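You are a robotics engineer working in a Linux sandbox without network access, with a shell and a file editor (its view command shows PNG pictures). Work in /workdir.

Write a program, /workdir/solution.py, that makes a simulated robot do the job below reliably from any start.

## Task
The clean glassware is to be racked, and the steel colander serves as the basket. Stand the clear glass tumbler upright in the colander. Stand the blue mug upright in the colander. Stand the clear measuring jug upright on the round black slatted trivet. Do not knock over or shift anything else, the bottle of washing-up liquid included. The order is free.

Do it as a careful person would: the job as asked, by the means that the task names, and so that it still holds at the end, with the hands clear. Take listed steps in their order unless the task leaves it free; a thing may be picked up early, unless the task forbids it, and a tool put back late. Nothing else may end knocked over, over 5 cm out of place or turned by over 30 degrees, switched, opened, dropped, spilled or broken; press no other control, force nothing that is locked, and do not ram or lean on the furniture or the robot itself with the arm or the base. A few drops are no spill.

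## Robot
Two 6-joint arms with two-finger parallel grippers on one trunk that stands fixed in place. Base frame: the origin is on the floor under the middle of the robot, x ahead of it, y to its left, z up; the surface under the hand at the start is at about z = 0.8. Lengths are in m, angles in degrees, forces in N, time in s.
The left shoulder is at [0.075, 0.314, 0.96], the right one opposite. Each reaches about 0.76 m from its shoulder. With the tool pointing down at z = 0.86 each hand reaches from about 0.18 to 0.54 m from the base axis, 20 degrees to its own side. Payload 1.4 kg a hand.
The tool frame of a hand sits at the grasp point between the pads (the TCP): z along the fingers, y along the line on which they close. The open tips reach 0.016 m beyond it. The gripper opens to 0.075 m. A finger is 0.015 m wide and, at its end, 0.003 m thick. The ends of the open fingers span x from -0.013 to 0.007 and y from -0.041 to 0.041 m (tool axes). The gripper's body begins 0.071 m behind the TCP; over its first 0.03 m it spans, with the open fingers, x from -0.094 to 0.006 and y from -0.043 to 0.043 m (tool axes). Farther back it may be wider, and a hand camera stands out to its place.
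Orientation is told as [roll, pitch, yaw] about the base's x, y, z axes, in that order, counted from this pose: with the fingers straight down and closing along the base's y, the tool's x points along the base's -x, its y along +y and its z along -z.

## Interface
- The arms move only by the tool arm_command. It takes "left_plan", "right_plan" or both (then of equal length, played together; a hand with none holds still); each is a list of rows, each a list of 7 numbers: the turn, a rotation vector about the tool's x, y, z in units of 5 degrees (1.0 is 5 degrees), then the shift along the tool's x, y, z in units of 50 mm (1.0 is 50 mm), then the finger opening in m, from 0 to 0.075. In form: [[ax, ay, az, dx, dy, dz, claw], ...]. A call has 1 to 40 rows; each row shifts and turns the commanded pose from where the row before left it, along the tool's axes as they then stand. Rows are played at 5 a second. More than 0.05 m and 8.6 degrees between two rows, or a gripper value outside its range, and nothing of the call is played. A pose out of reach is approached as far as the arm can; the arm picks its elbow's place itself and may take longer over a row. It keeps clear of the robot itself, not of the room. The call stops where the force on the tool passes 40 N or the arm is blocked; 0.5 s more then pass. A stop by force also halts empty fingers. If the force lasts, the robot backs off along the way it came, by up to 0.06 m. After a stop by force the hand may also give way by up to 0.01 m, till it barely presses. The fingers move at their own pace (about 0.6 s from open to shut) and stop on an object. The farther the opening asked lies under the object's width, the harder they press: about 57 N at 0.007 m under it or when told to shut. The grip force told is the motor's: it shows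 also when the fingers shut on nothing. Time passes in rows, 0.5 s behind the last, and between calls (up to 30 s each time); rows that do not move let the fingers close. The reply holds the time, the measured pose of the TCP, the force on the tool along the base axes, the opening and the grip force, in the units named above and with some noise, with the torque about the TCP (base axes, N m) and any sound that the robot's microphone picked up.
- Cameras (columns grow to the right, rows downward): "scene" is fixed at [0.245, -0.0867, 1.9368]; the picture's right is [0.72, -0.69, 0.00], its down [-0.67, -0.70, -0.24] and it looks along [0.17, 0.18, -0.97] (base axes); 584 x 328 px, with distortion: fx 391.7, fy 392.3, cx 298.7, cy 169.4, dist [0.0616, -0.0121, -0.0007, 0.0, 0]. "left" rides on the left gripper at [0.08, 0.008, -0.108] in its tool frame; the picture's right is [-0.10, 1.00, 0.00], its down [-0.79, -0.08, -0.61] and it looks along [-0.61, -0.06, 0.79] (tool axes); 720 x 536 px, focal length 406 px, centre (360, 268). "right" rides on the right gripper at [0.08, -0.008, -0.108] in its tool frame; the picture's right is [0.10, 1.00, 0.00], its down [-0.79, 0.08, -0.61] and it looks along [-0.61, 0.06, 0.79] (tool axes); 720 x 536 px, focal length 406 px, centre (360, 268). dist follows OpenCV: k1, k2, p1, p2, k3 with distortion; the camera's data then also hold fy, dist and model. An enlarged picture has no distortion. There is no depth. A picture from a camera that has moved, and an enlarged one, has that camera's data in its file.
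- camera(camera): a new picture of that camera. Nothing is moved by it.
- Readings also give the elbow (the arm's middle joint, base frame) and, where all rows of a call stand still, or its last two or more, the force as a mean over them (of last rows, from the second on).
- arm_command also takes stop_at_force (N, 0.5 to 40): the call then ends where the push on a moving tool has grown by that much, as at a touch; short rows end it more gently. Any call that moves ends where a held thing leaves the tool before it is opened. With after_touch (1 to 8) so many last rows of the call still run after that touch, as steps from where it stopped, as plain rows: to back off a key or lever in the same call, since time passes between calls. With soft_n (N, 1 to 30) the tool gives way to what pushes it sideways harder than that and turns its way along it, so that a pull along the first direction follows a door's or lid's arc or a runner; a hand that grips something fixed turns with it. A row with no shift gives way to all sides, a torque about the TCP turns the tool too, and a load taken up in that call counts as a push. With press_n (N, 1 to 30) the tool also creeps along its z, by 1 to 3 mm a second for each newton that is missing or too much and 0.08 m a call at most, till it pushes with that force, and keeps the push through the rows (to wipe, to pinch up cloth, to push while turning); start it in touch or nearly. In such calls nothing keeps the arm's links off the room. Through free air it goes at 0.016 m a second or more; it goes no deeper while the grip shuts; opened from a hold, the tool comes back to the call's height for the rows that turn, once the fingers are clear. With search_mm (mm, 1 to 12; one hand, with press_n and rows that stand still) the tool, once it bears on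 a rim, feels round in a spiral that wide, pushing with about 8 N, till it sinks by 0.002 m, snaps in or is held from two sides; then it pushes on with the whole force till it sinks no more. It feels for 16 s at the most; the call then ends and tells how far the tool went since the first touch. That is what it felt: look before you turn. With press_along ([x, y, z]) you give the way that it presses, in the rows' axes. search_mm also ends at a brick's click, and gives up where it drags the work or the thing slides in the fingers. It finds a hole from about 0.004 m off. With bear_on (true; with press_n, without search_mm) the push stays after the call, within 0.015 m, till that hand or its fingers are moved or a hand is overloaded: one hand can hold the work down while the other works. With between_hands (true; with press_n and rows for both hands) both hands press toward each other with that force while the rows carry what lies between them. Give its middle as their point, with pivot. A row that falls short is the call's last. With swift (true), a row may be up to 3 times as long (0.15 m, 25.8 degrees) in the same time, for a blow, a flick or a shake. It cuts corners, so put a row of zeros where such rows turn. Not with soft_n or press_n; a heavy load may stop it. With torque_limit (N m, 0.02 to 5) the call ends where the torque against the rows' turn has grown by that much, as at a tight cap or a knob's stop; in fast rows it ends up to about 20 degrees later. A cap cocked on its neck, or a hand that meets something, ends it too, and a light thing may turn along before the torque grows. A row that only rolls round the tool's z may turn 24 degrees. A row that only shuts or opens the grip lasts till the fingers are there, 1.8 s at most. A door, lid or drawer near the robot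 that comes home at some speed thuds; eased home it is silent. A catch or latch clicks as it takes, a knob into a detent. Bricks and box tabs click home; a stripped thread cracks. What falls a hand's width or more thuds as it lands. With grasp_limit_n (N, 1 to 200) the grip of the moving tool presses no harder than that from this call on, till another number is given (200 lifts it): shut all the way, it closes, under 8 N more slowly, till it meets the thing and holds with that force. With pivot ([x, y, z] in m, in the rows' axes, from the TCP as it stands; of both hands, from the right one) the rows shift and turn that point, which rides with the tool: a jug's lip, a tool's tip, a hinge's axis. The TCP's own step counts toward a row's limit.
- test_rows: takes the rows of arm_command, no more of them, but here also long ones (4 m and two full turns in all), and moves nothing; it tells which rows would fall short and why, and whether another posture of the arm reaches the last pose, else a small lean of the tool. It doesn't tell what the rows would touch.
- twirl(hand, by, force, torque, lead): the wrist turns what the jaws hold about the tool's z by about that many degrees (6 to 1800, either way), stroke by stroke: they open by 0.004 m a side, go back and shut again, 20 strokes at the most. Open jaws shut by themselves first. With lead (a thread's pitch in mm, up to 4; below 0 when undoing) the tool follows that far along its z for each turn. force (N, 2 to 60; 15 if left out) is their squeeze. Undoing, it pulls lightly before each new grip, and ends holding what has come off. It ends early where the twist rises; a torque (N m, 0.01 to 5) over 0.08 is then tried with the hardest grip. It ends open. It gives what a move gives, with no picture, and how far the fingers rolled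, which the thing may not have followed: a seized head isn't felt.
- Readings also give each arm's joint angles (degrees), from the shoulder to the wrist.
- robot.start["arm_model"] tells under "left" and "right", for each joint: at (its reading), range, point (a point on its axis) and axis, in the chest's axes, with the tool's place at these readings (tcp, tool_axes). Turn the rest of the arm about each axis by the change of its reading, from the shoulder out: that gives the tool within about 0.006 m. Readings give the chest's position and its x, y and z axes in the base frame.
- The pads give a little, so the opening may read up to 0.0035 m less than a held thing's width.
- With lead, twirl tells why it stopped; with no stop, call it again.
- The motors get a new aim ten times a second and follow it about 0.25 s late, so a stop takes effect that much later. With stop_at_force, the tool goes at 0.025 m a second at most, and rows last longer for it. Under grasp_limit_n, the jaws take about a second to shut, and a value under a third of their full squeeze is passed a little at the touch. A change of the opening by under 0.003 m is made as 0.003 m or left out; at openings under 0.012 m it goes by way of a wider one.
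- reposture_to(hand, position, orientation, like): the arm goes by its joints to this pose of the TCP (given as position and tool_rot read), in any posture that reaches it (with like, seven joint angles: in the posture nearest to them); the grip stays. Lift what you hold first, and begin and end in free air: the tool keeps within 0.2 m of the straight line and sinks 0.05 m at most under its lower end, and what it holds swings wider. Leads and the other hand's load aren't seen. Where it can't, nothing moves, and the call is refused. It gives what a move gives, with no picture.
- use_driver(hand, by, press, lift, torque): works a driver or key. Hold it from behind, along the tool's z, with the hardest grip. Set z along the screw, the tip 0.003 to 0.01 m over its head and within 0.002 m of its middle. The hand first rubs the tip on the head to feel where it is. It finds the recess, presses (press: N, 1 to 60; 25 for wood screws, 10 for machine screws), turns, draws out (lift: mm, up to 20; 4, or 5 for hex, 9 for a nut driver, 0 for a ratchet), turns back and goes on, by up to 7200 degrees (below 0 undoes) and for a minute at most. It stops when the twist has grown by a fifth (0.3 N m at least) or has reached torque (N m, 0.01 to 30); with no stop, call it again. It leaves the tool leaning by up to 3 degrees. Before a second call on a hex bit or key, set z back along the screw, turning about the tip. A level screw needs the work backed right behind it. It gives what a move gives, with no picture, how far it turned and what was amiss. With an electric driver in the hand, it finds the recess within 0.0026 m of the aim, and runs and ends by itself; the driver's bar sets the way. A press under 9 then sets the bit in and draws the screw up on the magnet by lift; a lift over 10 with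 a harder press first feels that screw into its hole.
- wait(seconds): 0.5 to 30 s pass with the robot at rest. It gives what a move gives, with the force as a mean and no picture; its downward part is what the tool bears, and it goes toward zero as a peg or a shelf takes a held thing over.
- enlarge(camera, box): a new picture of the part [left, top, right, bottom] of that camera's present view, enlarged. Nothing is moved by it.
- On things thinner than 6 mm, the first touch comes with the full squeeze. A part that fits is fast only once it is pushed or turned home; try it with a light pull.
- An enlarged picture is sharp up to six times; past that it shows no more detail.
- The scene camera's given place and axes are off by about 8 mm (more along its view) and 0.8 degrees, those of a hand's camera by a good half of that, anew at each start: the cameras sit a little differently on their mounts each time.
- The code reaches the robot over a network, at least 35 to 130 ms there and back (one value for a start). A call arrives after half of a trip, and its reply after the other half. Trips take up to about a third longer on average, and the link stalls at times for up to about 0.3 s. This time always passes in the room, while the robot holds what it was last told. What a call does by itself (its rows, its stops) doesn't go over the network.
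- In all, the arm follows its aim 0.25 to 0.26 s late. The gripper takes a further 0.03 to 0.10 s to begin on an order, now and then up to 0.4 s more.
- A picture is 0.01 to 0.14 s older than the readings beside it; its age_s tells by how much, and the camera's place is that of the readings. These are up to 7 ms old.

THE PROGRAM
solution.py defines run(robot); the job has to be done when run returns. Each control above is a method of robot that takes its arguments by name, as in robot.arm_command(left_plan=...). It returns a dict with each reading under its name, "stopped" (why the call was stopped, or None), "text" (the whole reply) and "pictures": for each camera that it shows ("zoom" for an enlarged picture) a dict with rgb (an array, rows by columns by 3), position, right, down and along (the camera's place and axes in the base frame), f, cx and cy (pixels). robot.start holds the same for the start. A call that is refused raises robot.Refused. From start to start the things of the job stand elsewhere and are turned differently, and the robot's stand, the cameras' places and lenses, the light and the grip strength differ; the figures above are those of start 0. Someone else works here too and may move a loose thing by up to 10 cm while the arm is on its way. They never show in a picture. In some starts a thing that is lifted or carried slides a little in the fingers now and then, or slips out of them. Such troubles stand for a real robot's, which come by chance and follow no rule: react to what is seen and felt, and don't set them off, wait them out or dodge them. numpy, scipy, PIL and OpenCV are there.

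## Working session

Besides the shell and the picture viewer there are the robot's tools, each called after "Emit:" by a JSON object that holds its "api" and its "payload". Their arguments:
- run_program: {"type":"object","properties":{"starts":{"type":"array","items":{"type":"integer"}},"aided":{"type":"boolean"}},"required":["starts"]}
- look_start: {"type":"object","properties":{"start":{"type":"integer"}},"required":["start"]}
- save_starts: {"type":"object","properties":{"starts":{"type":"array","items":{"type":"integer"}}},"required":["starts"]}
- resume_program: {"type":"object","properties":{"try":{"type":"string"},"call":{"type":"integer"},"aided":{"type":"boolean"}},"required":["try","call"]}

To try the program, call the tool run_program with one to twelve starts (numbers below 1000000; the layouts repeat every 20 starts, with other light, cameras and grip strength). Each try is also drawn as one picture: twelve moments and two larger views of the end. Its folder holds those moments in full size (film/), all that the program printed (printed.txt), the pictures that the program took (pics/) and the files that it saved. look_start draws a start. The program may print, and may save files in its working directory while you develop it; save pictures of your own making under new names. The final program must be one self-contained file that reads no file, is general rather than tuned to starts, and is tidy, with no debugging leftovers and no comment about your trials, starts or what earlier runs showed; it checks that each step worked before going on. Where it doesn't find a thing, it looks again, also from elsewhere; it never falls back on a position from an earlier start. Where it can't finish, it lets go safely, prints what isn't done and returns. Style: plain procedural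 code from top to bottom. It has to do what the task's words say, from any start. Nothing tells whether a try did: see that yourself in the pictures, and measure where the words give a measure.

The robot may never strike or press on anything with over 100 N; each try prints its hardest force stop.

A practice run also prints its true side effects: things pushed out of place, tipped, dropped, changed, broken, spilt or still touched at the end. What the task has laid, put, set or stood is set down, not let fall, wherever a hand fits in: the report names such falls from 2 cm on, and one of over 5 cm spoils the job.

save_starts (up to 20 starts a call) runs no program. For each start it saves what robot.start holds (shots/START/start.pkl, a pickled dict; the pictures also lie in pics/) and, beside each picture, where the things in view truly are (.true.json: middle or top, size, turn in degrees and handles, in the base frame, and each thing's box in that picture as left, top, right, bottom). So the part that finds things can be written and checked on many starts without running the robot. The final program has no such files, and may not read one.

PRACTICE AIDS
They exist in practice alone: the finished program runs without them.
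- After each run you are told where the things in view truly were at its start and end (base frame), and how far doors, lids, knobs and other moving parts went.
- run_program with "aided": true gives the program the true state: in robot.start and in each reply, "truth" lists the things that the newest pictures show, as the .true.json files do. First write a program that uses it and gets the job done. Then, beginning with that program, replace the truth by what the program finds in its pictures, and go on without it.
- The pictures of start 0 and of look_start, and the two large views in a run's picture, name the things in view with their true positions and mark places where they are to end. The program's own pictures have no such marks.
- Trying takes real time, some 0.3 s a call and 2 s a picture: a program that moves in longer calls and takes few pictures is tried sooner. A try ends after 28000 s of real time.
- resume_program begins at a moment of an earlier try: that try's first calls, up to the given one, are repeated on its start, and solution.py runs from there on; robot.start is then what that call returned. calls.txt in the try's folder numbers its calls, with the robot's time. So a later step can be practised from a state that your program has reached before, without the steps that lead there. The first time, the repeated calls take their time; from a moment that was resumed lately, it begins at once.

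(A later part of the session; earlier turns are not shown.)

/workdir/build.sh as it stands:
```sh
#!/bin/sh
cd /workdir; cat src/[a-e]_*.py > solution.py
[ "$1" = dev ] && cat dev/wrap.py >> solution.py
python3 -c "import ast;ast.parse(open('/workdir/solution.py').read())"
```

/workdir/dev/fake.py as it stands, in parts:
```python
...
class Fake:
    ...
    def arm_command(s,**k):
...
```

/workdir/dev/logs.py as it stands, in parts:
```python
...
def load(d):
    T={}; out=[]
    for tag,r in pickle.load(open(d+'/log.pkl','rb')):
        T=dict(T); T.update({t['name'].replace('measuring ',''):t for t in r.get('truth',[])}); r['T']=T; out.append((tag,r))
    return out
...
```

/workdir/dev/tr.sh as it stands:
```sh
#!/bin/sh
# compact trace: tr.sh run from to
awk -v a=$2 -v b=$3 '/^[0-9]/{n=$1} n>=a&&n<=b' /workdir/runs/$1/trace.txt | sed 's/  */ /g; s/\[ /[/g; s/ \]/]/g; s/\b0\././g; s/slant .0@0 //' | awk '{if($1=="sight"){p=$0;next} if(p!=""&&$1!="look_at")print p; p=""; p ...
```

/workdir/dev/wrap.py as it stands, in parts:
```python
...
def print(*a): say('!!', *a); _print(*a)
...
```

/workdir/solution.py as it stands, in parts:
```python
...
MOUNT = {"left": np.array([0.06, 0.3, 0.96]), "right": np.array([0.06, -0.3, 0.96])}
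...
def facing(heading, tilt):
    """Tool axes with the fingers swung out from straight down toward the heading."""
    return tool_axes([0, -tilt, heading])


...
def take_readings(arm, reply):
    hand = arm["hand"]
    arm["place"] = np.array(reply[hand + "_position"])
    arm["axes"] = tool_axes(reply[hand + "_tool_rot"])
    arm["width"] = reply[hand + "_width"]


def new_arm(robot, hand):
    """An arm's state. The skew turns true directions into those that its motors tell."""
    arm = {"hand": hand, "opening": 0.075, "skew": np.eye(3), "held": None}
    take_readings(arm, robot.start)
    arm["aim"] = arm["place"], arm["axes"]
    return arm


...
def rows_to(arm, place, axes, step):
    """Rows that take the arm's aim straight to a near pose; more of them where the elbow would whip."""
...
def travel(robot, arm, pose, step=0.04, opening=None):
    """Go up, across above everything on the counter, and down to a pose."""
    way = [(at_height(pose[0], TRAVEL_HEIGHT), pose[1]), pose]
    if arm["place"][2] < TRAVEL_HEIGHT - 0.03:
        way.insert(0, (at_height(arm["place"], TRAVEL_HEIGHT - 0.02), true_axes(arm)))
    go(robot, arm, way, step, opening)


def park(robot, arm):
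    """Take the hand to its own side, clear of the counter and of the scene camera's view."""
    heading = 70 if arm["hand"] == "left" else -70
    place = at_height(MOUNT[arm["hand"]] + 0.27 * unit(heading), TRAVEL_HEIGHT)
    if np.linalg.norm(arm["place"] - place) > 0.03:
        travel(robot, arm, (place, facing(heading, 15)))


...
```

```bash
cd /workdir; dev/tr.sh 016_start62 0 175 200
```

```text
1 t4 park l17 [.153 .553 1.068] e [1 0 -2] [0 -15 69] F [1 2 2] w .0749 
2 t9 park r23 [.152 -.551 1.07] e [-1 3 0] [0 -15 -70] F [0 4 -4] w .0749 
 survey col [.492 -.009 .925] .88 | tri [.716 -.132 .818] .96 | mug [.464 .216 .895] 1.39 y87 | jug [.459 -.293 .945] .97 y90 | tum [.452 .368 .892] .69
== work jug
12 t19 take r16 [.472 -.224 1.055] e [0 0 5] [8 -17 -51] F [1 0 2] w .0399 jug[.462 -.282 .945]t0 
 look_at jug [.46 -.286 .935] err [-2. -3. -10.] yaw 91 s .62 skew 5.9@4
14 t20 take r4 [.48 -.226 .993] e [-1 0 6] [0 -12 -49] F [0 0 2] w .0399 jug[.462 -.282 .945]t0 
 look_at jug [.456 -.287 .943] err [-6. -4. -1.] yaw 91 s .65 skew 6.1@-10
16 t23 close_on r8 [.489 -.24 .914] e [0 1 6] [-4 -8 -48] F [0 0 0] w .0399 jug[.462 -.282 .945]t0 
17 t24 close_on r2 [.49 -.24 .908] e [1 2 6] [-4 -8 -48] F [0 1 1] w .0399 jug[.462 -.282 .945]t0 
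18 t26 close_on r1 [.489 -.243 .905] e [0 0 3] [-4 -7 -48] F [-2 0 0] w .0066 jug[.455 -.283 .946]t1 
19 t28 turn_jug r7 [.49 -.241 .967] e [1 0 -11] [-1 -9 -48] F [0 -1 -3] w .0066 jug[.457 -.281 1.006]t4 
20 t33 turn_jug r19 [.404 -.267 .972] e [1 1 -6] [7 -9 55] F [5 0 -1] w .0059 jug[.448 -.288 1.011]t5 
 sight jug [.459 -.298 1.011] err [11. -10. -1.] slant 3.9@24 yaw -169 s .46
 check_hold jug slid -4 swung 3 depth 41
22 t35 set_down r5 [.402 -.256 .945] e [-2 -1 -6] [6 -11 56] F [4 0 0] w .0059 jug[.447 -.279 .986]t3 
23 t36 set_down r3 [.403 -.254 .935] e [-2 0 -7] [5 -12 56] F [0 -1 -2] w .0059 jug[.449 -.276 .977]t2 
24 t37 set_down r2 [.402 -.255 .928] e [-3 -1 -6] [4 -12 56] F [5 1 0] w .0059 jug[.449 -.276 .971]t2 
25 t38 set_down r2 [.403 -.254 .923] e [-2 -1 -3] [4 -13 56] F [1 0 0] w .0059 jug[.449 -.276 .965]t2 
26 t39 set_down r2 [.403 -.254 .917] e [-2 0 -1] [4 -13 56] F [2 1 0] w .0059 jug[.45 -.276 .96]t2 
27 t40 set_down r2 [.402 -.254 .91] e [-3 0 1] [4 -13 56] F [1 -1 -1] w .0059 jug[.449 -.276 .954]t2 
28 t41 set_down r2 [.402 -.254 .903] e [-3 0 2] [4 -13 56] F [0 0 0] w .0059 jug[.449 -.276 .947]t2 
29 t42 set_down r2 [.403 -.254 .902] e [-2 0 9] [4 -13 56] F [3 0 6] w .0059 jug[.449 -.276 .947]t2 
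30 t43 set_down r2 [.406 -.252 .9] e [1 2 14] [3 -14 56] F [4 1 10] w .0056 jug[.452 -.275 .946]t0 
31 t44 let_go r3 [.406 -.251 .9] e [0 1 0] [3 -14 56] F [0 0 1] w .0056 jug[.452 -.275 .946]t0 
32 t45 let_go r1 [.406 -.251 .9] e [0 1 0] [3 -14 56] F [0 0 0] w .0315 jug[.452 -.275 .945]t0 
33 t47 let_go r7 [.406 -.252 .977] e [0 0 -8] [4 -14 56] F [1 -1 -1] w .0315 jug[.452 -.275 .945]t0 
34 t52 park r24 [.155 -.553 1.069] e [3 1 -1] [-5 -12 -68] F [1 -3 3] w .0315 jug[.452 -.275 .945]t0 
 survey col [.492 -.009 .925] .89 | tri [.715 -.132 .818] .98 | mug [.463 .216 .895] 1.39 y84 | jug [.448 -.284 .945] 1.08 y-172 | tum [.452 .368 .892] .68
== work jug
44 t62 rack_jug r21 [.361 -.296 1.017] e [2 0 -3] [2 -14 7] F [4 -1 3] w .0648 jug[.452 -.275 .945]t0 
 look_at jug [.447 -.28 .943] err [-5. -4. -2.] yaw -171 s .77 skew 5.9@0
46 t65 rack_jug r9 [.33 -.296 .916] e [1 2 3] [1 -35 8] F [1 1 4] w .0648 jug[.405 -.34 .945]t0 
 moved_by jug [-.047 -.068 .]
!! Setback: the jug has been moved
49 t70 park r22 [.153 -.552 1.071] e [0 2 1] [-5 -13 -68] F [0 2 -2] w .0648 jug[.405 -.34 .945]t0 
 survey col [.492 -.009 .925] .89 | tri [.715 -.132 .818] .96 | mug [.463 .216 .895] 1.40 y84 | jug [.402 -.351 .945] 1.02 y-172 | tum [.452 .368 .892] .70
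== work jug
59 t78 rack_jug r17 [.313 -.362 1.02] e [0 1 0] [1 -14 8] F [3 -2 3] w .0648 jug[.405 -.34 .945]t0 
 look_at jug [.4 -.34 .943] err [-5. -. -1.] yaw -171 s .81 skew 5.6@-8
61 t81 rack_jug r9 [.284 -.359 .917] e [1 1 3] [2 -35 8] F [-1 0 2] w .0648 jug[.405 -.34 .945]t0 
 moved_by jug [-. -. .]
64 t83 close_on r5 [.313 -.354 .886] e [1 0 3] [2 -35 9] F [-1 -1 2] w .0648 jug[.405 -.34 .945]t0 
65 t84 close_on r1 [.313 -.354 .886] e [1 1 3] [2 -35 8] F [-2 0 1] w .0213 jug[.406 -.344 .946]t0 
66 t87 rack_jug r13 [.312 -.354 1.009] e [-1 0 -41] [2 -34 8] F [-1 0 0] w .0 jug[.273 -.35 .924]t40 stopped in row 10 (right hand): the held thing left the tool; the commanded pose is now the measure
!! Setback: stopped in row 10 (right hand): the held thing left the tool; the commanded pose is now the measured one
67 t91 park r18 [.154 -.552 1.068] e [1 2 -2] [-5 -12 -69] F [-1 3 -3] w .0 jug[.273 -.35 .924]t40 
 survey col [.492 -.009 .925] .89 | tri [.716 -.132 .818] .96 | mug [.463 .216 .895] 1.39 y84 | jug [.306 -.41 .86] .45 TIP80@-69 y-125 | tum [.276 -.416 .838] .57 TIP80@-72
== work jug
77 t119 view_from_above r15 [.182 -.322 1.029] e [-1 2 4] [0 -15 -11] F [0 -1 2] w .0745 jug[.273 -.35 .924]t40 
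 look_at jug [.316 -.37 .901] err [42. -20. -24.] slant 72.4@-89 yaw -140 s .59 skew 5.6@-8
79 t126 take r23 [.279 -.454 1.001] e [0 -1 4] [1 12 -97] F [-1 1 1] w .0395 jug[.273 -.35 .924]t40 
 look_at jug [.375 -.374 .849] err [102. -24. -76.] slant 93.6@-87 yaw -141 s .78 skew 5.6@-8
!! Setback: the jug has been moved
81 t131 park r11 [.153 -.55 1.07] e [1 4 0] [-5 -12 -69] F [0 3 -2] w .0395 jug[.273 -.35 .924]t40 
 survey col [.492 -.009 .925] .89 | tri [.716 -.132 .818] .96 | mug [.463 .216 .895] 1.40 y84 | jug [.309 -.409 .86] .45 TIP80@-70 y-123 | tum [.272 -.426 .838] .56 TIP100@109
== work jug
91 t163 view_from_above r15 [.186 -.322 1.027] e [-1 1 2] [0 -15 -10] F [-1 -2 2] w .0745 jug[.273 -.35 .924]t40 
 look_at jug [.325 -.375 .886] err [52. -25. -38.] slant 72.4@-89 yaw -138 s .61 skew 5.6@-8
93 t170 take r20 [.273 -.448 .987] e [1 -1 5] [-3 10 -90] F [-1 -1 2] w .0395 jug[.273 -.35 .924]t40 
 look_at jug [.373 -.374 .837] err [100. -24. -87.] slant 91.8@-87 yaw -137 s .78 skew 5.6@-8
!! Setback: the jug has been moved
95 t174 park r10 [.153 -.55 1.068] e [1 4 -2] [-5 -12 -69] F [1 3 -2] w .0395 jug[.273 -.35 .924]t40 
 survey col [.492 -.009 .925] .89 | tri [.716 -.132 .818] .96 | mug [.464 .216 .895] 1.40 y84 | jug [.309 -.409 .86] .45 TIP80@-70 y-129 | tum [.452 .368 .892] .68
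== work jug
105 t194 view_from_above r15 [.185 -.323 1.027] e [-1 1 2] [0 -15 -11] F [0 -2 2] w .0745 jug[.273 -.35 .924]t40 
 look_at jug [.326 -.376 .885] err [53. -25. -40.] slant 72.6@-89 yaw -139 s .59 skew 5.6@-8
107 t201 take r21 [.273 -.472 .969] e [0 -2 4] [9 24 -86] F [-2 1 0] w .0395 jug[.273 -.35 .924]t40 
 look_at jug [.384 -.407 .852] err [110. -56. -72.] slant 92.2@-80 yaw -135 s .78 skew 5.6@-8
!! Setback: the jug has been moved
109 t205 park r10 [.154 -.552 1.065] e [2 2 -5] [-5 -11 -69] F [1 -1 -2] w .0395 jug[.273 -.35 .924]t40 
 survey col [.492 -.009 .925] .88 | tri [.716 -.132 .818] .96 | mug [.463 .216 .895] 1.40 y84 | jug [.308 -.409 .86] .47 TIP80@-69 y-122 | tum [.454 .368 .892] .67
== work jug
119 t226 view_from_above r15 [.185 -.323 1.029] e [0 0 4] [0 -15 -11] F [-1 -2 2] w .0745 jug[.273 -.35 .924]t40 
 look_at jug [.326 -.376 .886] err [52. -25. -39.] slant 72.6@-89 yaw -139 s .63 skew 5.6@-8
121 t234 take r22 [.273 -.471 .971] e [1 -1 5] [9 24 -86] F [1 -1 1] w .0395 jug[.273 -.35 .924]t40 
 look_at jug [.388 -.406 .856] err [114. -55. -68.] slant 92.3@-81 yaw -157 s .79 skew 5.6@-8
!! Setback: the jug has been moved
123 t238 park r10 [.154 -.552 1.065] e [1 1 -5] [-5 -11 -69] F [1 0 0] w .0395 jug[.273 -.35 .924]t40 
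 survey col [.492 -.009 .925] .88 | tri [.715 -.132 .818] .96 | mug [.463 .216 .895] 1.40 y84 | jug [.31 -.408 .86] .47 TIP80@-70 y-117 | tum [.452 .368 .892] .69
133 t257 view_from_above l22 [.406 .047 1.017] e [-4 -2 -8] [0 -19 -36] F [6 -4 3] w .0749 jug[.273 -.35 .924]t40 
 look_at colander [.503 .004 .924] err [3. 4. -1.] yaw -7 s .95 skew 2.6@134
== work mug
135 t264 take l26 [.409 .194 .975] e [-3 -4 5] [-3 -19 59] F [1 -1 2] w .0399 mug[.476 .212 .894]t0 
 look_at mug [.479 .216 .902] err [3. 4. 8.] yaw 83 s 1.36 skew .4@33
137 t266 take l3 [.426 .204 .938] e [-9 -4 -1] [0 -19 58] F [-5 1 -2] w .0399 mug[.476 .212 .894]t0 
 look_at mug [.478 .215 .9] err [2. 3. 6.] yaw 85 s 1.20 skew .1@113
139 t268 close_on l7 [.444 .222 .877] e [-2 -6 4] [-1 -19 58] F [0 -1 1] w .0399 mug[.476 .212 .894]t0 
140 t269 close_on l2 [.445 .227 .87] e [-4 -6 0] [0 -20 58] F [-2 0 0] w .0399 mug[.476 .212 .894]t0 
141 t272 close_on l1 [.445 .228 .87] e [-4 -6 0] [0 -20 58] F [2 0 2] w .0073 mug[.476 .211 .895]t1 
142 t274 rack_cup l11 [.439 .227 1.029] e [-6 -1 -15] [-1 -20 58] F [8 -2 1] w .0073 mug[.47 .212 1.054]t3 
 sight mug [.471 .213 1.059] err [1. 1. 5.] slant 2.8@154 yaw 89 s .87
 check_hold mug slid 2 swung 1 depth 29
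144 t279 rack_cup l16 [.514 .019 1.026] e [-9 5 -19] [2 -34 -34] F [4 -2 -1] w .0073 mug[.5 -.013 1.054]t14 
 moved_by colander [.004 .001 .]
147 t281 rack_cup l6 [.517 .018 1.009] e [-10 3 -16] [2 -33 -34] F [-4 3 -5] w .0073 mug[.502 -.014 1.036]t13 
 sight mug [.497 -.011 1.037] err [-5. 3. 2.] slant 10.3@149 yaw -5 s .91
 check_hold mug slid 0 swung 0 depth 28
149 t284 set_down l7 [.518 .017 .927] e [-10 2 -10] [2 -23 -35] F [-2 1 -2] w .0073 mug[.501 -.014 .952]t3 
150 t285 set_down l3 [.524 .015 .915] e [-12 2 -12] [2 -24 -34] F [-11 6 -5] w .0073 mug[.507 -.016 .94]t4 
151 t286 set_down l3 [.525 .013 .908] e [-10 0 -11] [2 -23 -34] F [-7 3 -4] w .0073 mug[.509 -.017 .932]t4 
152 t287 set_down l2 [.525 .013 .9] e [-10 1 -11] [2 -23 -34] F [-6 4 -4] w .0073 mug[.508 -.017 .923]t3 
153 t288 set_down l2 [.526 .013 .895] e [-9 0 -8] [2 -23 -34] F [2 -1 0] w .0073 mug[.509 -.017 .918]t2 
154 t289 set_down l3 [.529 .011 .893] e [-7 -1 -2] [2 -24 -34] F [5 -4 2] w .0073 mug[.51 -.018 .917]t2 
155 t290 set_down l3 [.529 .011 .893] e [-7 -2 6] [2 -24 -34] F [-1 0 3] w .0073 mug[.51 -.018 .917]t2 
156 t291 set_down l3 [.53 .01 .892] e [-5 -2 13] [2 -25 -34] F [6 -4 7] w .0073 mug[.51 -.018 .917]t2 
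157 t292 let_go l3 [.528 .009 .893] e [-2 -2 1] [2 -25 -35] F [6 -4 3] w .0073 mug[.51 -.018 .917]t2 
158 t294 let_go l1 [.53 .01 .893] e [0 0 1] [2 -25 -35] F [0 0 0] w .0325 mug[.51 -.019 .916]t0 
159 t296 let_go l8 [.528 .009 .969] e [-2 -2 -9] [2 -30 -34] F [-5 4 -2] w .0325 mug[.51 -.019 .916]t0 
160 t303 park l28 [.154 .555 1.068] e [1 1 -2] [-2 -14 70] F [0 3 3] w .0325 mug[.51 -.019 .916]t0 
 survey col [.492 -.009 .925] .89 | tri [.716 -.132 .818] .96 | mug [.504 -.02 .917] 1.30 y-12 | jug [.308 -.408 .86] .49 TIP80@-69 y-123 | tum [.454 .368 .892] .67
170 t320 view_from_above l23 [.405 .045 1.02] e [-5 -4 -5] [-1 -22 -36] F [6 -3 4] w .0749 mug[.51 -.019 .916]t0 
 look_at colander [.497 .002 .932] err [-3. 2. 8.] yaw 3 s 1.10 skew 1.0@147
 look_at mug [.51 -.018 .923] err [. 1. 7.] slant .7@-36 yaw -17 s 1.31 skew 1.0@147
== work tumbler
172 t325 take l16 [.408 .4 .961] e [-3 -3 -6] [-1 -20 0] F [5 2 2] w .0403 tum[.468 .367 .892]t0 mug[.51 -.019 .916]t0 
 look_at tumbler [.466 .368 .894] err [-2. 1. 2.] yaw 1 s .72 skew 1.6@-160
174 t327 take l3 [.434 .401 .931] e [-3 -3 1] [0 -22 -1] F [2 1 2] w .0403 tum[.468 .367 .892]t0 mug[.51 -.019 .916]t0 
 look_at tumbler [.467 .367 .894] err [-1. -. 2.] yaw -4 s .70 skew 2.7@-147
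```

View /workdir/runs/016_start62/film.png

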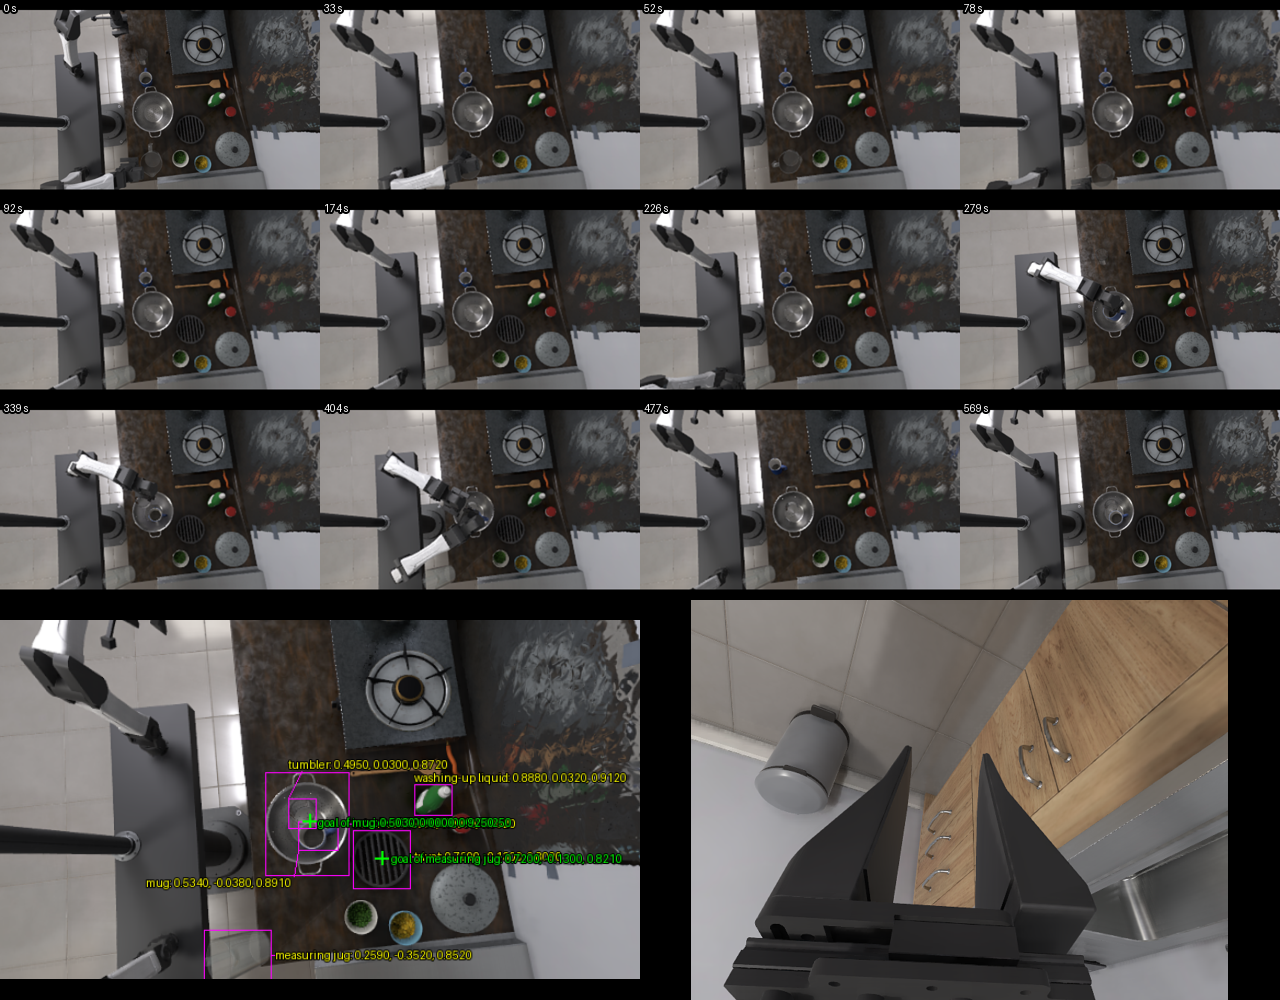

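```bash
cd /workdir; dev/tr.sh 016_start62 176 330 200
```

```text
176 t329 close_on l7 [.46 .399 .866] e [-2 -3 1] [1 -23 -1] F [0 0 2] w .0403 tum[.468 .367 .892]t0 mug[.51 -.019 .916]t0 
177 t332 close_on l1 [.461 .399 .864] e [-1 -3 -1] [1 -23 -1] F [-1 0 2] w .0077 tum[.462 .364 .892]t0 mug[.51 -.019 .916]t0 
178 t335 rack_cup l14 [.456 .398 1.043] e [-5 -1 -10] [1 -21 -1] F [-6 -2 -5] w .0077 tum[.456 .363 1.071]t2 mug[.51 -.019 .916]t0 
 sight tumbler [.46 .364 1.073] err [4. 1. 2.] slant 3.0@18 yaw -14 s .64
 check_hold tumbler slid -0 swung 1 depth 30
180 t339 rack_cup l14 [.474 .085 1.038] e [-7 1 -11] [0 -23 -25] F [1 -1 -1] w .007 tum[.459 .054 1.061]t1 mug[.51 -.019 .916]t0 
 moved_by colander [.004 . .]
183 t341 rack_cup l3 [.479 .083 1.022] e [-7 1 -9] [2 -21 -25] F [-10 5 -8] w .007 tum[.465 .053 1.043]t3 mug[.51 -.019 .916]t0 
 sight tumbler [.466 .049 1.047] err [1. -4. 4.] slant 1.8@-60 yaw -44 s .69
 check_hold tumbler slid 4 swung 0 depth 26
 sight mug [.536 -.042 .899] err [25. -23. -18.] slant 1.3@80 yaw -20 s .78
186 t344 set_down l7 [.495 .066 .944] e [-14 8 -9] [3 -16 -26] F [-8 5 -4] w .0066 tum[.48 .039 .964]t8 mug[.512 -.026 .919]t6 
187 t346 set_down l7 [.5 .063 .925] e [-17 14 -18] [3 -18 -25] F [12 -4 2] w .0066 tum[.486 .037 .944]t7 mug[.512 -.03 .92]t11 
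188 t347 set_down l3 [.499 .064 .915] e [-18 14 -20] [3 -18 -25] F [5 -1 1] w .0066 tum[.485 .037 .935]t7 mug[.512 -.031 .92]t11 
189 t348 set_down l3 [.5 .064 .914] e [-17 14 -13] [3 -19 -25] F [8 -3 3] w .0066 tum[.485 .037 .935]t7 mug[.512 -.031 .92]t11 
190 t349 set_down l2 [.502 .063 .914] e [-15 13 -6] [3 -20 -25] F [9 -3 5] w .0066 tum[.486 .037 .934]t8 mug[.512 -.032 .92]t12 
191 t350 set_down l2 [.503 .062 .912] e [-13 12 1] [3 -21 -25] F [6 -1 5] w .007 tum[.487 .037 .934]t9 mug[.512 -.033 .92]t12 
192 t351 set_down l2 [.504 .061 .911] e [-13 12 8] [3 -21 -25] F [4 0 6] w .007 tum[.487 .037 .934]t9 mug[.512 -.033 .92]t12 
193 t352 let_go l3 [.503 .062 .912] e [-1 1 1] [3 -22 -25] F [6 -2 4] w .007 tum[.487 .037 .934]t9 mug[.512 -.033 .92]t13 
194 t354 let_go l1 [.503 .063 .912] e [-1 2 1] [4 -22 -25] F [0 0 0] w .0318 tum[.487 .037 .934]t9 mug[.512 -.033 .92]t13 
195 t357 let_go l11 [.502 .059 .989] e [-2 -3 -7] [3 -23 -25] F [-2 2 -2] w .0318 tum[.487 .037 .934]t9 mug[.512 -.033 .92]t13 
196 t362 park l25 [.153 .555 1.066] e [0 2 -4] [-1 -14 70] F [2 2 2] w .0318 tum[.487 .037 .934]t9 mug[.512 -.033 .92]t13 
 survey col [.496 -.008 .925] .88 | tri [.716 -.132 .818] .96 | mug [.512 -.046 .917] 1.61 y9 | jug [.311 -.407 .86] .46 TIP80@-69 y-125 | tum [.484 .028 .944] .85
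206 t383 view_from_above l23 [.41 .046 1.021] e [-4 -3 -4] [0 -20 -35] F [4 -5 3] w .0745 tum[.487 .037 .934]t9 mug[.512 -.033 .92]t13 
 look_at colander [.498 .002 .932] err [-2. 3. 8.] yaw 5 s 1.16 skew 1.1@150
 look_at mug [.518 -.038 .929] err [6. -5. 9.] slant 13.2@-57 yaw 5 s 1.27 skew 1.1@150
 look_at tumbler [.492 .032 .937] err [5. -5. 3.] slant 7.7@-47 yaw -11 s .80 skew 1.1@150
== work mug
208 t389 view_from_above r21 [.434 -.092 1.041] e [8 -12 16] [2 -18 29] F [-1 -5 3] w .0745 mug[.512 -.033 .92]t13 
 look_at mug [.521 -.061 .919] err [9. -29. -2.] slant 10.6@-47 yaw 17 s 1.19 skew 5.6@-8
210 t393 take r9 [.482 -.089 1.016] e [-1 0 6] [17 -30 51] F [0 1 2] w .0403 mug[.512 -.033 .92]t13 
 look_at mug [.532 -.059 .919] err [20. -27. -2.] slant 10.4@-53 yaw 18 s .91 skew 5.6@-8
212 t395 take r3 [.499 -.071 .975] e [2 -2 8] [17 -31 51] F [2 -1 2] w .0403 mug[.512 -.033 .92]t13 
 look_at mug [.529 -.057 .918] err [17. -24. -3.] slant 10.1@-53 yaw 14 s .86 skew 5.6@-8
214 t398 close_on r8 [.499 -.039 .902] e [1 -2 5] [17 -31 51] F [-9 -3 -1] w .0403 mug[.512 -.033 .92]t13 
215 t399 close_on r2 [.498 -.037 .898] e [2 -3 6] [17 -31 51] F [-5 -2 0] w .0403 mug[.512 -.033 .92]t13 
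216 t402 close_on r1 [.491 -.03 .9] e [-6 4 8] [19 -31 51] F [-3 -1 2] w .0084 mug[.511 -.034 .921]t14 
217 t404 stand_up r11 [.489 -.037 1.027] e [-2 -7 -23] [15 -36 53] F [-11 -5 -10] w .0084 mug[.507 -.043 1.048]t15 
 sight mug [.522 -.069 1.046] err [14. -27. -4.] slant 13.4@-95 yaw 11 s .68
 check_hold mug slid -0 swung 4 depth 25
219 t407 stand_on_counter r23 [.5 . 1.039] e [65 -249 89] [7 -39 53] F [-2 -9 -5] w .0084 mug[.522 -.009 1.07]t16 right hand out of reach, approached as far as the arm can: row 5 (row 5: the arm would
!! Setback: the arm fell short
220 t412 park l23 [.152 .555 1.067] e [0 2 -3] [-1 -15 70] F [1 2 1] w .0745 mug[.513 .018 1.066]t18 
 sight mug [.522 -.011 1.057] err [9. -29. -9.] slant 16.4@-119 yaw 6 s .69
 check_hold mug slid 8 swung 3 depth 17
222 t418 stand_on_counter r21 [.415 .25 .954] e [-26 23 -5] [11 -48 45] F [3 4 -3] w .0084 mug[.43 .249 .984]t27 
 sight mug [.439 .21 .972] err [10. -38. -10.] slant 25.0@-125 yaw -0 s .72
 check_hold mug slid -8 swung 3 depth 24
224 t421 set_down r10 [.413 .271 .94] e [-24 21 0] [15 -50 42] F [-2 -4 -2] w .008 mug[.429 .27 .941]t25 
225 t425 set_down r17 [.416 .267 .922] e [-29 25 -9] [15 -48 40] F [3 6 -4] w .008 mug[.434 .273 .978]t31 
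226 t429 set_down r16 [.419 .27 .934] e [-27 27 12] [16 -50 40] F [-1 -1 -2] w .008 mug[.43 .265 .958]t29 
227 t432 set_down r16 [.419 .269 .928] e [-26 26 13] [15 -50 40] F [-1 -2 -2] w .008 mug[.43 .262 .951]t28 
!! right hand: the mug came down on something too high
 sight mug [.443 .228 .942] err [13. -35. -8.] slant 25.7@-121 yaw -1 s .65
 check_hold mug slid 1 swung 1 depth 23
229 t438 stand_on_counter r24 [.406 .271 .954] e [-29 22 2] [14 -52 46] F [-2 -1 -2] w .008 mug[.418 .27 .983]t30 
 sight mug [.432 .232 .971] err [14. -38. -11.] slant 27.2@-120 yaw 5 s .70
 check_hold mug slid -2 swung 0 depth 25
231 t442 set_down r11 [.407 .271 .935] e [-29 23 -5] [13 -50 46] F [2 5 -3] w .008 mug[.417 .267 .958]t28 
232 t446 set_down r16 [.414 .264 .913] e [-29 24 -16] [12 -47 44] F [5 7 -6] w .008 mug[.426 .262 .943]t26 
233 t449 set_down r15 [.416 .266 .919] e [-28 26 -3] [13 -49 44] F [-1 -1 -4] w .008 mug[.425 .259 .942]t26 
234 t453 set_down r15 [.417 .266 .91] e [-27 26 -4] [12 -48 44] F [1 3 -2] w .008 mug[.426 .258 .931]t26 
235 t456 set_down r15 [.415 .264 .891] e [-28 24 -15] [12 -46 44] F [6 8 -4] w .008 mug[.431 .265 .933]t27 
236 t460 set_down r14 [.416 .265 .895] e [-27 25 -3] [12 -47 44] F [0 -1 -3] w .008 mug[.426 .257 .917]t25 
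237 t463 set_down r14 [.418 .267 .898] e [-25 27 8] [13 -47 44] F [2 3 -1] w .008 mug[.429 .261 .921]t25 
238 t465 let_go r5 [.394 .288 .899] e [-24 21 1] [15 -49 45] F [0 -2 -2] w .008 mug[.407 .28 .92]t27 
239 t466 let_go r1 [.401 .298 .925] e [-17 31 27] [16 -54 43] F [-4 -10 -2] w .0322 mug[.419 .307 .894]t0 
240 t468 let_go r7 [.392 .279 .998] e [-17 23 13] [17 -56 43] F [3 3 -2] w .0322 mug[.419 .307 .894]t0 
241 t476 park r39 [.174 -.546 1.016] e [21 8 -54] [0 -8 -67] F [2 -3 2] w .0322 mug[.419 .307 .894]t0 
 survey col [.499 -.007 .925] .87 | tri [.716 -.132 .818] .96 | mug [.404 .311 .895] 1.37 y-15 | jug [.31 -.407 .86] .45 TIP80@-70 y-126 | tum [.489 .016 .944] .95
251 t496 view_from_above l23 [.413 .046 1.019] e [-4 -5 -6] [0 -21 -35] F [0 0 -1] w .0745 mug[.419 .307 .894]t0 
 look_at colander [.5 .003 .932] err [-3. 3. 8.] yaw 4 s 1.12 skew 1.0@154
 look_at tumbler [.493 .024 .921] err [-3. 1. 7.] slant .9@141 yaw 8 s 1.02 skew 1.0@154
== work mug
253 t501 take l18 [.344 .343 .961] e [-1 0 2] [1 -36 -59] F [0 1 3] w .0413 mug[.419 .307 .894]t0 
 look_at mug [.417 .311 .899] err [-2. 4. 5.] yaw -17 s 1.37 skew 1.8@-52
255 t503 take l3 [.368 .321 .93] e [-1 -2 0] [0 -34 -59] F [-1 0 2] w .0413 mug[.419 .307 .894]t0 
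 look_at mug [.417 .31 .899] err [-1. 3. 4.] yaw -14 s 1.21 skew 1.7@-55
257 t505 close_on l7 [.389 .287 .875] e [-1 -2 2] [0 -34 -59] F [0 0 2] w .0413 mug[.419 .307 .894]t0 
258 t508 close_on l1 [.389 .287 .873] e [-1 -2 0] [0 -34 -59] F [-3 1 1] w .008 mug[.417 .307 .895]t0 
259 t511 rack_cup l12 [.381 .285 1.04] e [-9 -2 -12] [-3 -32 -57] F [-3 -1 -5] w .0073 mug[.41 .302 1.06]t3 
 sight mug [.409 .306 1.062] err [-1. 5. 1.] slant 3.9@104 yaw -12 s .89
 check_hold mug slid 3 swung 5 depth 23
261 t516 rack_cup l20 [.49 -.083 1.041] e [-12 -1 -18] [-5 -44 -32] F [3 -3 1] w .0073 mug[.513 -.057 1.058]t13 
 moved_by colander [.002 .002 .]
264 t518 rack_cup l5 [.492 -.075 1.016] e [-10 1 -25] [-5 -40 -31] F [3 -4 0] w .0073 mug[.513 -.05 1.03]t10 
 sight mug [.508 -.043 1.036] err [-5. 6. 6.] slant 9.6@126 yaw 14 s .81
 check_hold mug slid 0 swung 0 depth 23
 sight tumbler [.503 .009 .939] err [7. -14. 25.] slant 13.8@-69 yaw 10 s .05
267 t520 set_down l5 [.491 -.077 .974] e [-11 -1 -11] [-5 -35 -32] F [2 -1 -1] w .0073 mug[.51 -.049 .988]t5 
268 t522 set_down l3 [.494 -.077 .963] e [-15 -3 -13] [-4 -35 -32] F [-6 4 -5] w .0073 mug[.513 -.05 .977]t4 
269 t522 set_down l2 [.496 -.078 .955] e [-13 -4 -12] [-4 -34 -32] F [-3 2 -3] w .0073 mug[.515 -.05 .97]t4 
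270 t523 set_down l2 [.497 -.079 .944] e [-12 -5 -16] [-4 -34 -32] F [-4 2 -4] w .0073 mug[.516 -.051 .958]t3 
271 t524 set_down l3 [.498 -.079 .935] e [-11 -5 -16] [-4 -34 -32] F [7 -6 1] w .0073 mug[.516 -.051 .949]t3 
272 t526 set_down l3 [.497 -.079 .935] e [-12 -5 -9] [-4 -34 -32] F [6 -5 4] w .0073 mug[.516 -.051 .949]t4 
273 t527 set_down l3 [.498 -.075 .928] e [-12 0 -8] [-4 -34 -32] F [4 -4 2] w .0073 mug[.516 -.045 .943]t3 
274 t528 set_down l3 [.497 -.074 .927] e [-12 0 0] [-4 -34 -32] F [1 -2 3] w .0073 mug[.516 -.045 .943]t4 
275 t529 set_down l3 [.497 -.074 .926] e [-12 0 7] [-4 -35 -32] F [2 -1 5] w .0073 mug[.516 -.044 .942]t4 
276 t530 let_go l3 [.493 -.074 .923] e [-4 0 -3] [-3 -34 -32] F [4 -3 0] w .0073 mug[.515 -.041 .939]t3 
277 t531 let_go l1 [.494 -.074 .925] e [-3 0 -1] [-3 -34 -32] F [-4 4 -1] w .0325 mug[.515 -.041 .939]t4 
278 t534 let_go l10 [.496 -.077 1.001] e [-1 -3 -10] [-5 -39 -31] F [7 -4 2] w .0325 mug[.515 -.041 .939]t4 
279 t540 park l30 [.152 .555 1.066] e [-1 2 -4] [-1 -15 70] F [1 4 2] w .0325 mug[.515 -.041 .939]t4 
280 t542 park r4 [.173 -.544 1.012] e [21 9 -58] [0 -7 -67] F [0 1 -2] w .0322 mug[.515 -.041 .939]t4 
 survey col [.5 -.006 .925] .87 | tri [.716 -.132 .818] .96 | mug [.504 -.042 .917] 1.20 y9 | jug [.31 -.406 .86] .48 TIP80@-70 y-126 | tum [.487 .028 .944] .79
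290 t562 view_from_above l22 [.415 .047 1.017] e [-3 -4 -8] [0 -20 -35] F [2 -2 1] w .0749 mug[.515 -.041 .939]t4 
 look_at colander [.5 .002 .932] err [-3. 2. 7.] yaw 6 s 1.13 skew 1.0@161
 look_at mug [.514 -.037 .944] err [-1. 4. 5.] slant 2.5@122 yaw 6 s 1.21 skew 1.0@161
 look_at tumbler [.491 .036 .923] err [-4. 6. 5.] slant 7.5@107 yaw -19 s .91 skew 1.0@161
292 t568 park l23 [.15 .555 1.065] e [-3 2 -5] [-1 -15 70] F [2 3 2] w .0749 mug[.515 -.041 .939]t4 
293 t569 park r4 [.173 -.542 1.014] e [21 11 -56] [-1 -8 -66] F [1 1 -3] w .0322 mug[.515 -.041 .939]t4 
!! Not done: the jug is not seen standing at the trivet.
!! END jug off .498 z .779 tilt 40; mug off .043 z .844 tilt 4; tumbler off .031 z .826 tilt 7; m-t .074
```

```bash
cd /workdir; grep -h "out of reach" runs/016_start62/trace.txt | cut -c150-900; python3 - <<'E'
import pickle
L=pickle.load(open('/workdir/runs/016_start62/log.pkl','rb'))
for n,r in L:
    if n=='arm_command' and 'out of reach' in r['text']: print(r['text'])
E
for d in runs/01[2-6]_*; do [ -f $d/trace.txt ] && grep -A1 "check_hold tumbler" $d/trace.txt | grep "sight mug" | sed "s|^|$d|" | sed 's/  */ /g' | cut -c6-120; done
```

```text
 of reach, approached as far as the arm can: row 5 (row 5: the arm would meet the other arm; short by 0.023 m and 2.0 degrees)
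time_s: 406.8
left_position: [0.4034, 0.0606, 1.0171]
left_tool_rot: [0.7, -17.1, -35.2]
left_force: [0.4, 1.2, 1.1]
left_moment: [-0.55, -0.27, -0.04]
left_width: 0.0742
left_grip_force: 0.0
left_joint angles: [35.2, 28.8, 0.0, 59.2, 74.9, 90.7, -0.1]
left_elbow: [0.1802, 0.215, 1.1912]
right_position: [0.5004, 0.0001, 1.0393]
right_tool_rot: [6.7, -38.9, 53.4]
right_force: [-1.7, -8.9, -4.6]
right_moment: [0.35, 0.29, 0.36]
right_width: 0.0084
right_grip_force: 12.3
right_joint angles: [29.3, 45.5, 0.0, 32.0, 68.6, 68.8, -20.0]
right_elbow: [0.241, -0.1979, 1.1449]
right hand out of reach, approached as far as the arm can: row 5 (row 5: the arm would meet the other arm; short by 0.023 m and 2.0 degrees)
right joints allow a turn about the tool's z of: [110.0, 0.0]
chest position: [0.0001, 0.0001, 0.9601]
chest axes: [[1.0, 0.0, 0.0], [0.0, 1.0, 0.0], [0.0, 0.0, 1.0]]
014_start61 sight mug [0.405 0.126 0.923] err [-1. 4. 6.] slant 1.9@-32 yaw 29 s 0.84
014_start64 sight mug [0.546 0.076 0.924] err [-11. -1. 7.] slant 1.9@-58 yaw -24 s 0.76
014_start73 sight mug [0.495 0.082 0.928] err [-8. 8. 11.] slant 4.9@-114 yaw -171 s 0.70
014_start74 sight mug [0.504 0.024 0.925] err [ 3. -11. 8.] slant 2.6@-112 yaw -162 s 0.72
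015_start6 sight mug [0.483 0.012 0.922] err [-4. -1. 6.] slant 3.4@-117 yaw -145 s 0.83
016_start62 sight mug [ 0.536 -0.042 0.899] err [ 25. -23. -18.] slant 1.3@80 yaw -20 s 0.78
016_start65 sight mug [0.494 0.026 0.924] err [ 6. -7. 7.] slant 3.2@-82 yaw 28 s 0.78
016_start67 sight mug [0.496 0.082 0.924] err [-9. 6. 7.] slant 2.5@-35 yaw -120 s 0.81
016_start71 sight mug [0.517 0.165 0.928] err [-4. 3. 12.] slant 2.9@-48 yaw -5 s 0.83
016_start78 sight mug [ 0.482 -0.051 0.92 ] err [-7. 8. 4.] slant 3.6@-144 yaw 179 s 0.71
016_start79 sight mug [ 0.492 -0.023 0.927] err [-3. 2. 10.] slant 4.5@-137 yaw -161 s 0.67
016_start81 sight mug [0.393 0.114 0.928] err [-10. -0. 11.] slant 2.2@-53 yaw 36 s 0.77
016_start89 sight mug [0.512 0.031 0.911] err [ 2. -2. -5.] slant 2.3@-133 yaw -173 s 0.72
016_start93 sight mug [0.5 0.076 0.921] err [-6. -3. 4.] slant 2.6@-135 yaw -177 s 0.80
016_start95 sight mug [0.513 0.038 0.914] err [ 8. 1. -2.] slant 3.0@-54 yaw -111 s 0.72
016_start96 sight mug [0.496 0.035 0.921] err [-5. 5. 4.] slant 2.4@-90 yaw -4 s 0.76
```

```bash
cd /workdir; for d in runs/0*; do [ -f $d/trace.txt ] && grep -H "^[0-9].*held thing left" $d/trace.txt | sed 's/  */ /g; s/runs\///; s/\/trace.txt//; s/the held.*//; s/ e \[.*w / w /' | cut -c1-190; done; ls runs | wc -l
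```

```text
010_start15:88 t113 rack_cup l15 [0.546 0.302 0.993] w 9 (left hand): 
011_start18:23 t41 _run l13 [0.531 0.084 1.05 ] w 8 (left hand): 
011_start2:27 t46 _run l15 [0.529 0.426 0.95 ] w 8 (left hand): 
012_start41:90 t117 rack_cup l12 [0.268 0.443 0.977] w 7 (left hand): 
012_start49:90 t109 rack_cup l12 [0.423 0.429 0.962] w 6 (left hand): 
012_start53:68 t86 rack_cup l12 [0.375 0.51 1.036] w 10 (left hand): 
014_start76:234 t348 rack_cup l13 [0.439 0.399 0.965] w 6 (left hand): 
014_start76:254 t390 rack_cup l13 [0.419 0.407 1.014] w 10 (left hand): 
016_start62:66 t87 rack_jug r13 [ 0.312 -0.354 1.009] w 10 (right hand): 
016_start65:126 t174 rack_cup l15 [0.521 0.312 0.955] w 6 (left hand): 
016_start78:18 t30 turn_jug r6 [ 0.442 -0.343 0.978] w 6 (right hand): 
016_start78:121 t172 rack_cup l12 [0.538 0.162 0.91 ] w 5 (left hand): 
016_start81:90 t123 rack_cup l12 [0.316 0.394 0.968] w 5 (left hand): 
016_start81:164 t225 rack_cup l12 [0.405 0.406 0.954] w 5 (left hand): 
016_start93:109 t141 rack_cup l16 [0.495 0.447 0.972] w 7 (left hand): 
73
```

```bash
cd /workdir; cat dev/ed.py; cat dev/x3.py; cat dev/fake.py | head -70
```

```text
def sub(f,a,b):
    s=open(f).read(); assert s.count(a)==1,(f,a,s.count(a)); open(f,'w').write(s.replace(a,b))
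def between(f,a,b,new):
    s=open(f).read(); i=s.index(a); j=s.index(b,i) if b else len(s); open(f,'w').write(s[:i]+new+s[j:])
A,B,C,D,E=['/workdir/src/'+n for n in ('a_head.py','b_see.py','c_arm.py','d_find.py','e_job.py')]
W='/workdir/dev/wrap.py'

# staging: lay vessels on their sides after the first survey, then go on with the job
_survey, _job = survey, _run
STAGE = ('tumbler', 'mug', 'jug')
def survey(robot, first):
    if first: return _survey(robot, first)
    arms = sys._getframe(1).f_locals['arms']; spots = sys._getframe(1).f_locals['spots']
    rng = np.random.default_rng(int(abs(robot.start['left_position'][0]) * 1e4 + robot.start['pictures']['scene']['f'] * 10))
    for name in STAGE:
        for _ in range(3):
            things = _survey(robot, first); CUR[:] = [name]
            arm = arms[name == 'jug']; t = things[name]; others = others_than(name, things); spots.setdefault(name, middle(name, t))
            way = rng.uniform(-60, 80) if name == 'jug' else rng.uniform(30, 170)
            tip = turn(58 * unit(way + 90)); edge = at_height(t['place'], COUNTER) + FOOT_RADIUS[name] * unit(way)
            shift = 0.012 * UP - (0.11 if name == 'jug' else 0.04) * unit(way); plans = []
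            for heading, side, tilt, spin in product(range(-120, 121, 15), (1, -1), (0, 20, 40), range(-90, 91, 30)):
                if wall_is_free(name, t, heading, side):
                    p, a = rim_grip(name, heading + spin, side, tilt, t); end = edge + shift + tip @ (p - edge), tip @ a
                    down = abs(wrap(t['yaw'] + spin - way)) < 60 and name != 'tumbler'
                    plans.append((awkwardness(arm, rim_grip(name, heading, side, tilt, t), others) + awkwardness(arm, end, others) + 300 * down, len(plans), heading, side, tilt, end))
            _, _, heading, side, tilt, end = min(plans)
            try:
                seen = take(robot, arm, name, t, partial(rim_grip, name, heading, side, tilt)); d = seen['place'] - t['place']
                go(robot, arm, [(arm['place'] + 0.035 * UP, true_axes(arm)), (end[0] + d + 0.025 * UP, end[1]), (end[0] + d, end[1])], 0.02)
                let_go(robot, arm, 0.06 * tip @ UP); park(robot, arm); say('staged', name, way); break
            except Setback as e:
                print('staging', e); clear_hand(robot, arm, spots, things)
    return _survey(robot, first)
import sys,time,json,glob; sys.path.insert(0,'dev')
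from data import axis,J
for f in sorted(glob.glob('src/[a-e]_*.py')): exec(open(f).read())
import pickle
np.set_printoptions(precision=3,suppress=True,linewidth=250)
W={}; NOTE=[]
class Fake:
    class Refused(Exception): pass
    def __init__(s,st):
        s.start=st; s.P={h:[np.array(st[h+'_position']),tool_axes(st[h+'_tool_rot'])] for h in MOUNT}; s.held=None; s.t=0; s.w=0.075
    def arm_command(s,**k):
        h='left' if 'left_plan' in k else 'right'; p,R=s.P[h]
        for r in k[h+'_plan']:
            r=np.array(r); assert np.linalg.norm(r[:3])*5<8.6 and np.linalg.norm(r[3:6])<1
            p=p+R@r[3:6]*0.05; R=R@turn(r[:3]*5); s.t+=0.2
        s.t+=0.6; s.P[h]=p,R
        if r[6]==0 and not s.held:
            n=min(HOME,key=lambda n:apart(W[n]['place'],p)); t=W[n]
            s.held=n,R.T@(t['place']-p),R.T@turn(t['yaw']*UP); s.w=0.021 if apart(t['place'],p)>0.075 else 0.005
        if r[6]>0 and s.held: W[s.held[0]]['axis']=UP
        if r[6]>0: s.held=None; s.w=r[6]
        if s.held:
            n,a,A=s.held; q=p+R@a
            z=COUNTER+HEIGHT[n]+(RAISED[n] if apart(q,W[HOME[n]]['place'])<0.1 else 0)
            p=p+max(0,z-q[2])*UP*(slant((R@A)[:,2])<30); W[n].update(thing_at(p+R@a,R@A),tilt=slant((R@A)[:,2]))
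        return {h+'_position':p,h+'_tool_rot':Rotation.from_matrix(R@FINGERS_DOWN).as_euler('xyz',degrees=True),h+'_width':s.w,'stopped':None,'text':''}
def survey(robot,first): return {n:dict(t) for n,t in W.items()}
def hand_view(*a): return None
def scene_around(*a): return None
def match(v,name,*a): return dict(W[name])
def moved_by(*a): return np.zeros(3)
def sight(view,arm,name,g,spread): return dict(W[name])
_c,_l=close_on,let_go
def desc(arm):
    n=F.held[0]; j=abs(wrist_angles(arm,arm['place'],arm['axes']))
    return f"{n[:3]} r{polar(arm,arm['place'])[1]*100:.0f} d{bearing(arm['place']-W[n]['place']):.0f} ro{j[2]:.0f} ti{180-slant(arm['axes'][:,2]):.0f} g{clearance((arm['place'],arm['axes']),others_than(n,W))*1000:.0f}"
def close_on(robot,arm,*a): _c(robot,arm,*a); NOTE.append('| '+desc(arm))
def let_go(robot,arm,*a): NOTE.append('> '+desc(arm)[4:]+f" L{W[F.held[0]]['tilt']:.0f}"); _l(robot,arm,*a)
rng=np.random.default_rng(1); jit=float(sys.argv[1]) if len(sys.argv)>1 else 0
for k in range(int(sys.argv[2]) if len(sys.argv)>2 else 20):
    T={}; k%=20
    for f in glob.glob(f'shots/{k}/pics/*.true.json'):
        j=json.load(open(f)); j=j if isinstance(j,list) else j.get('things',j)
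        T.update({t['name']:t for t in j})
    for n in RADIUS:
        N=J if n=='jug' else n
        W[n]=dict(place=axis(T,N)+HEIGHT[n]*UP,axis=UP,yaw=T[N]['yaw'],score=1,in_scene=True)
    if jit:
      for n in HOME:
        for _ in range(50):
            q=W[n]['place']+jit*rng.uniform(0.3,1)*unit(rng.uniform(0,360))
            if q[0]>0.29 and q[1]>-0.36 and all(apart(q,W[o]['place'])>GIRTH[o]+RADIUS[n] for o in W if o!=n): W[n]['place']=q; W[n]['yaw']=rng.uniform(-180,180); break
    F=Fake(pickle.load(open(f'shots/{k}/start.pkl','rb'))); NOTE.clear(); t0=time.process_time()
    run(F); print(k,f'{F.t:.0f}s cpu {time.process_time()-t0:.1f}',*NOTE)
```

```bash
cd /workdir; cat > dev/x4.py <<'E'

def _run(robot):
    arms = [new_arm(robot, hand) for hand in MOUNT]
    for arm in arms: park(robot, arm)
    arm = arms[1]
    for kind in (0, 1):
        travel(robot, arm, (np.array([0.5, -0.3, 1.07]), facing(0, 40)))
        rows = rows_to(dict(arm), np.array([0.8, -0.3, 1.2]), facing(0, 20), 0.04)[:30]
        r = robot.arm_command(right_plan=rows); take_readings(arm, r); arm['aim'] = arm['place'], arm['axes']
        print([l for l in r['text'].split('\n') if 'reach' in l or 'right_pos' in l or 'right_tool' in l or 'time' in l])
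        if kind:
            try:
                r = robot.reposture_to(hand='right', position=r['right_position'], orientation=r['right_tool_rot'], like=r['right_joint angles'])
                print(r['text'])
            except robot.Refused as e: print('refused', e)
        park(robot, arm); print(arm['place'], arm['aim'][0])
        r = robot.reposture_to(hand='right', position=arm['aim'][0].tolist(), orientation=[0, -15, -70])
        print([l for l in r['text'].split('\n') if 'left' not in l]); take_readings(arm, r); arm['aim'] = arm['aim'][0], facing(-70, 15)
E
./build.sh dev; cat dev/x4.py >> solution.py
```

```text
(no output)
```

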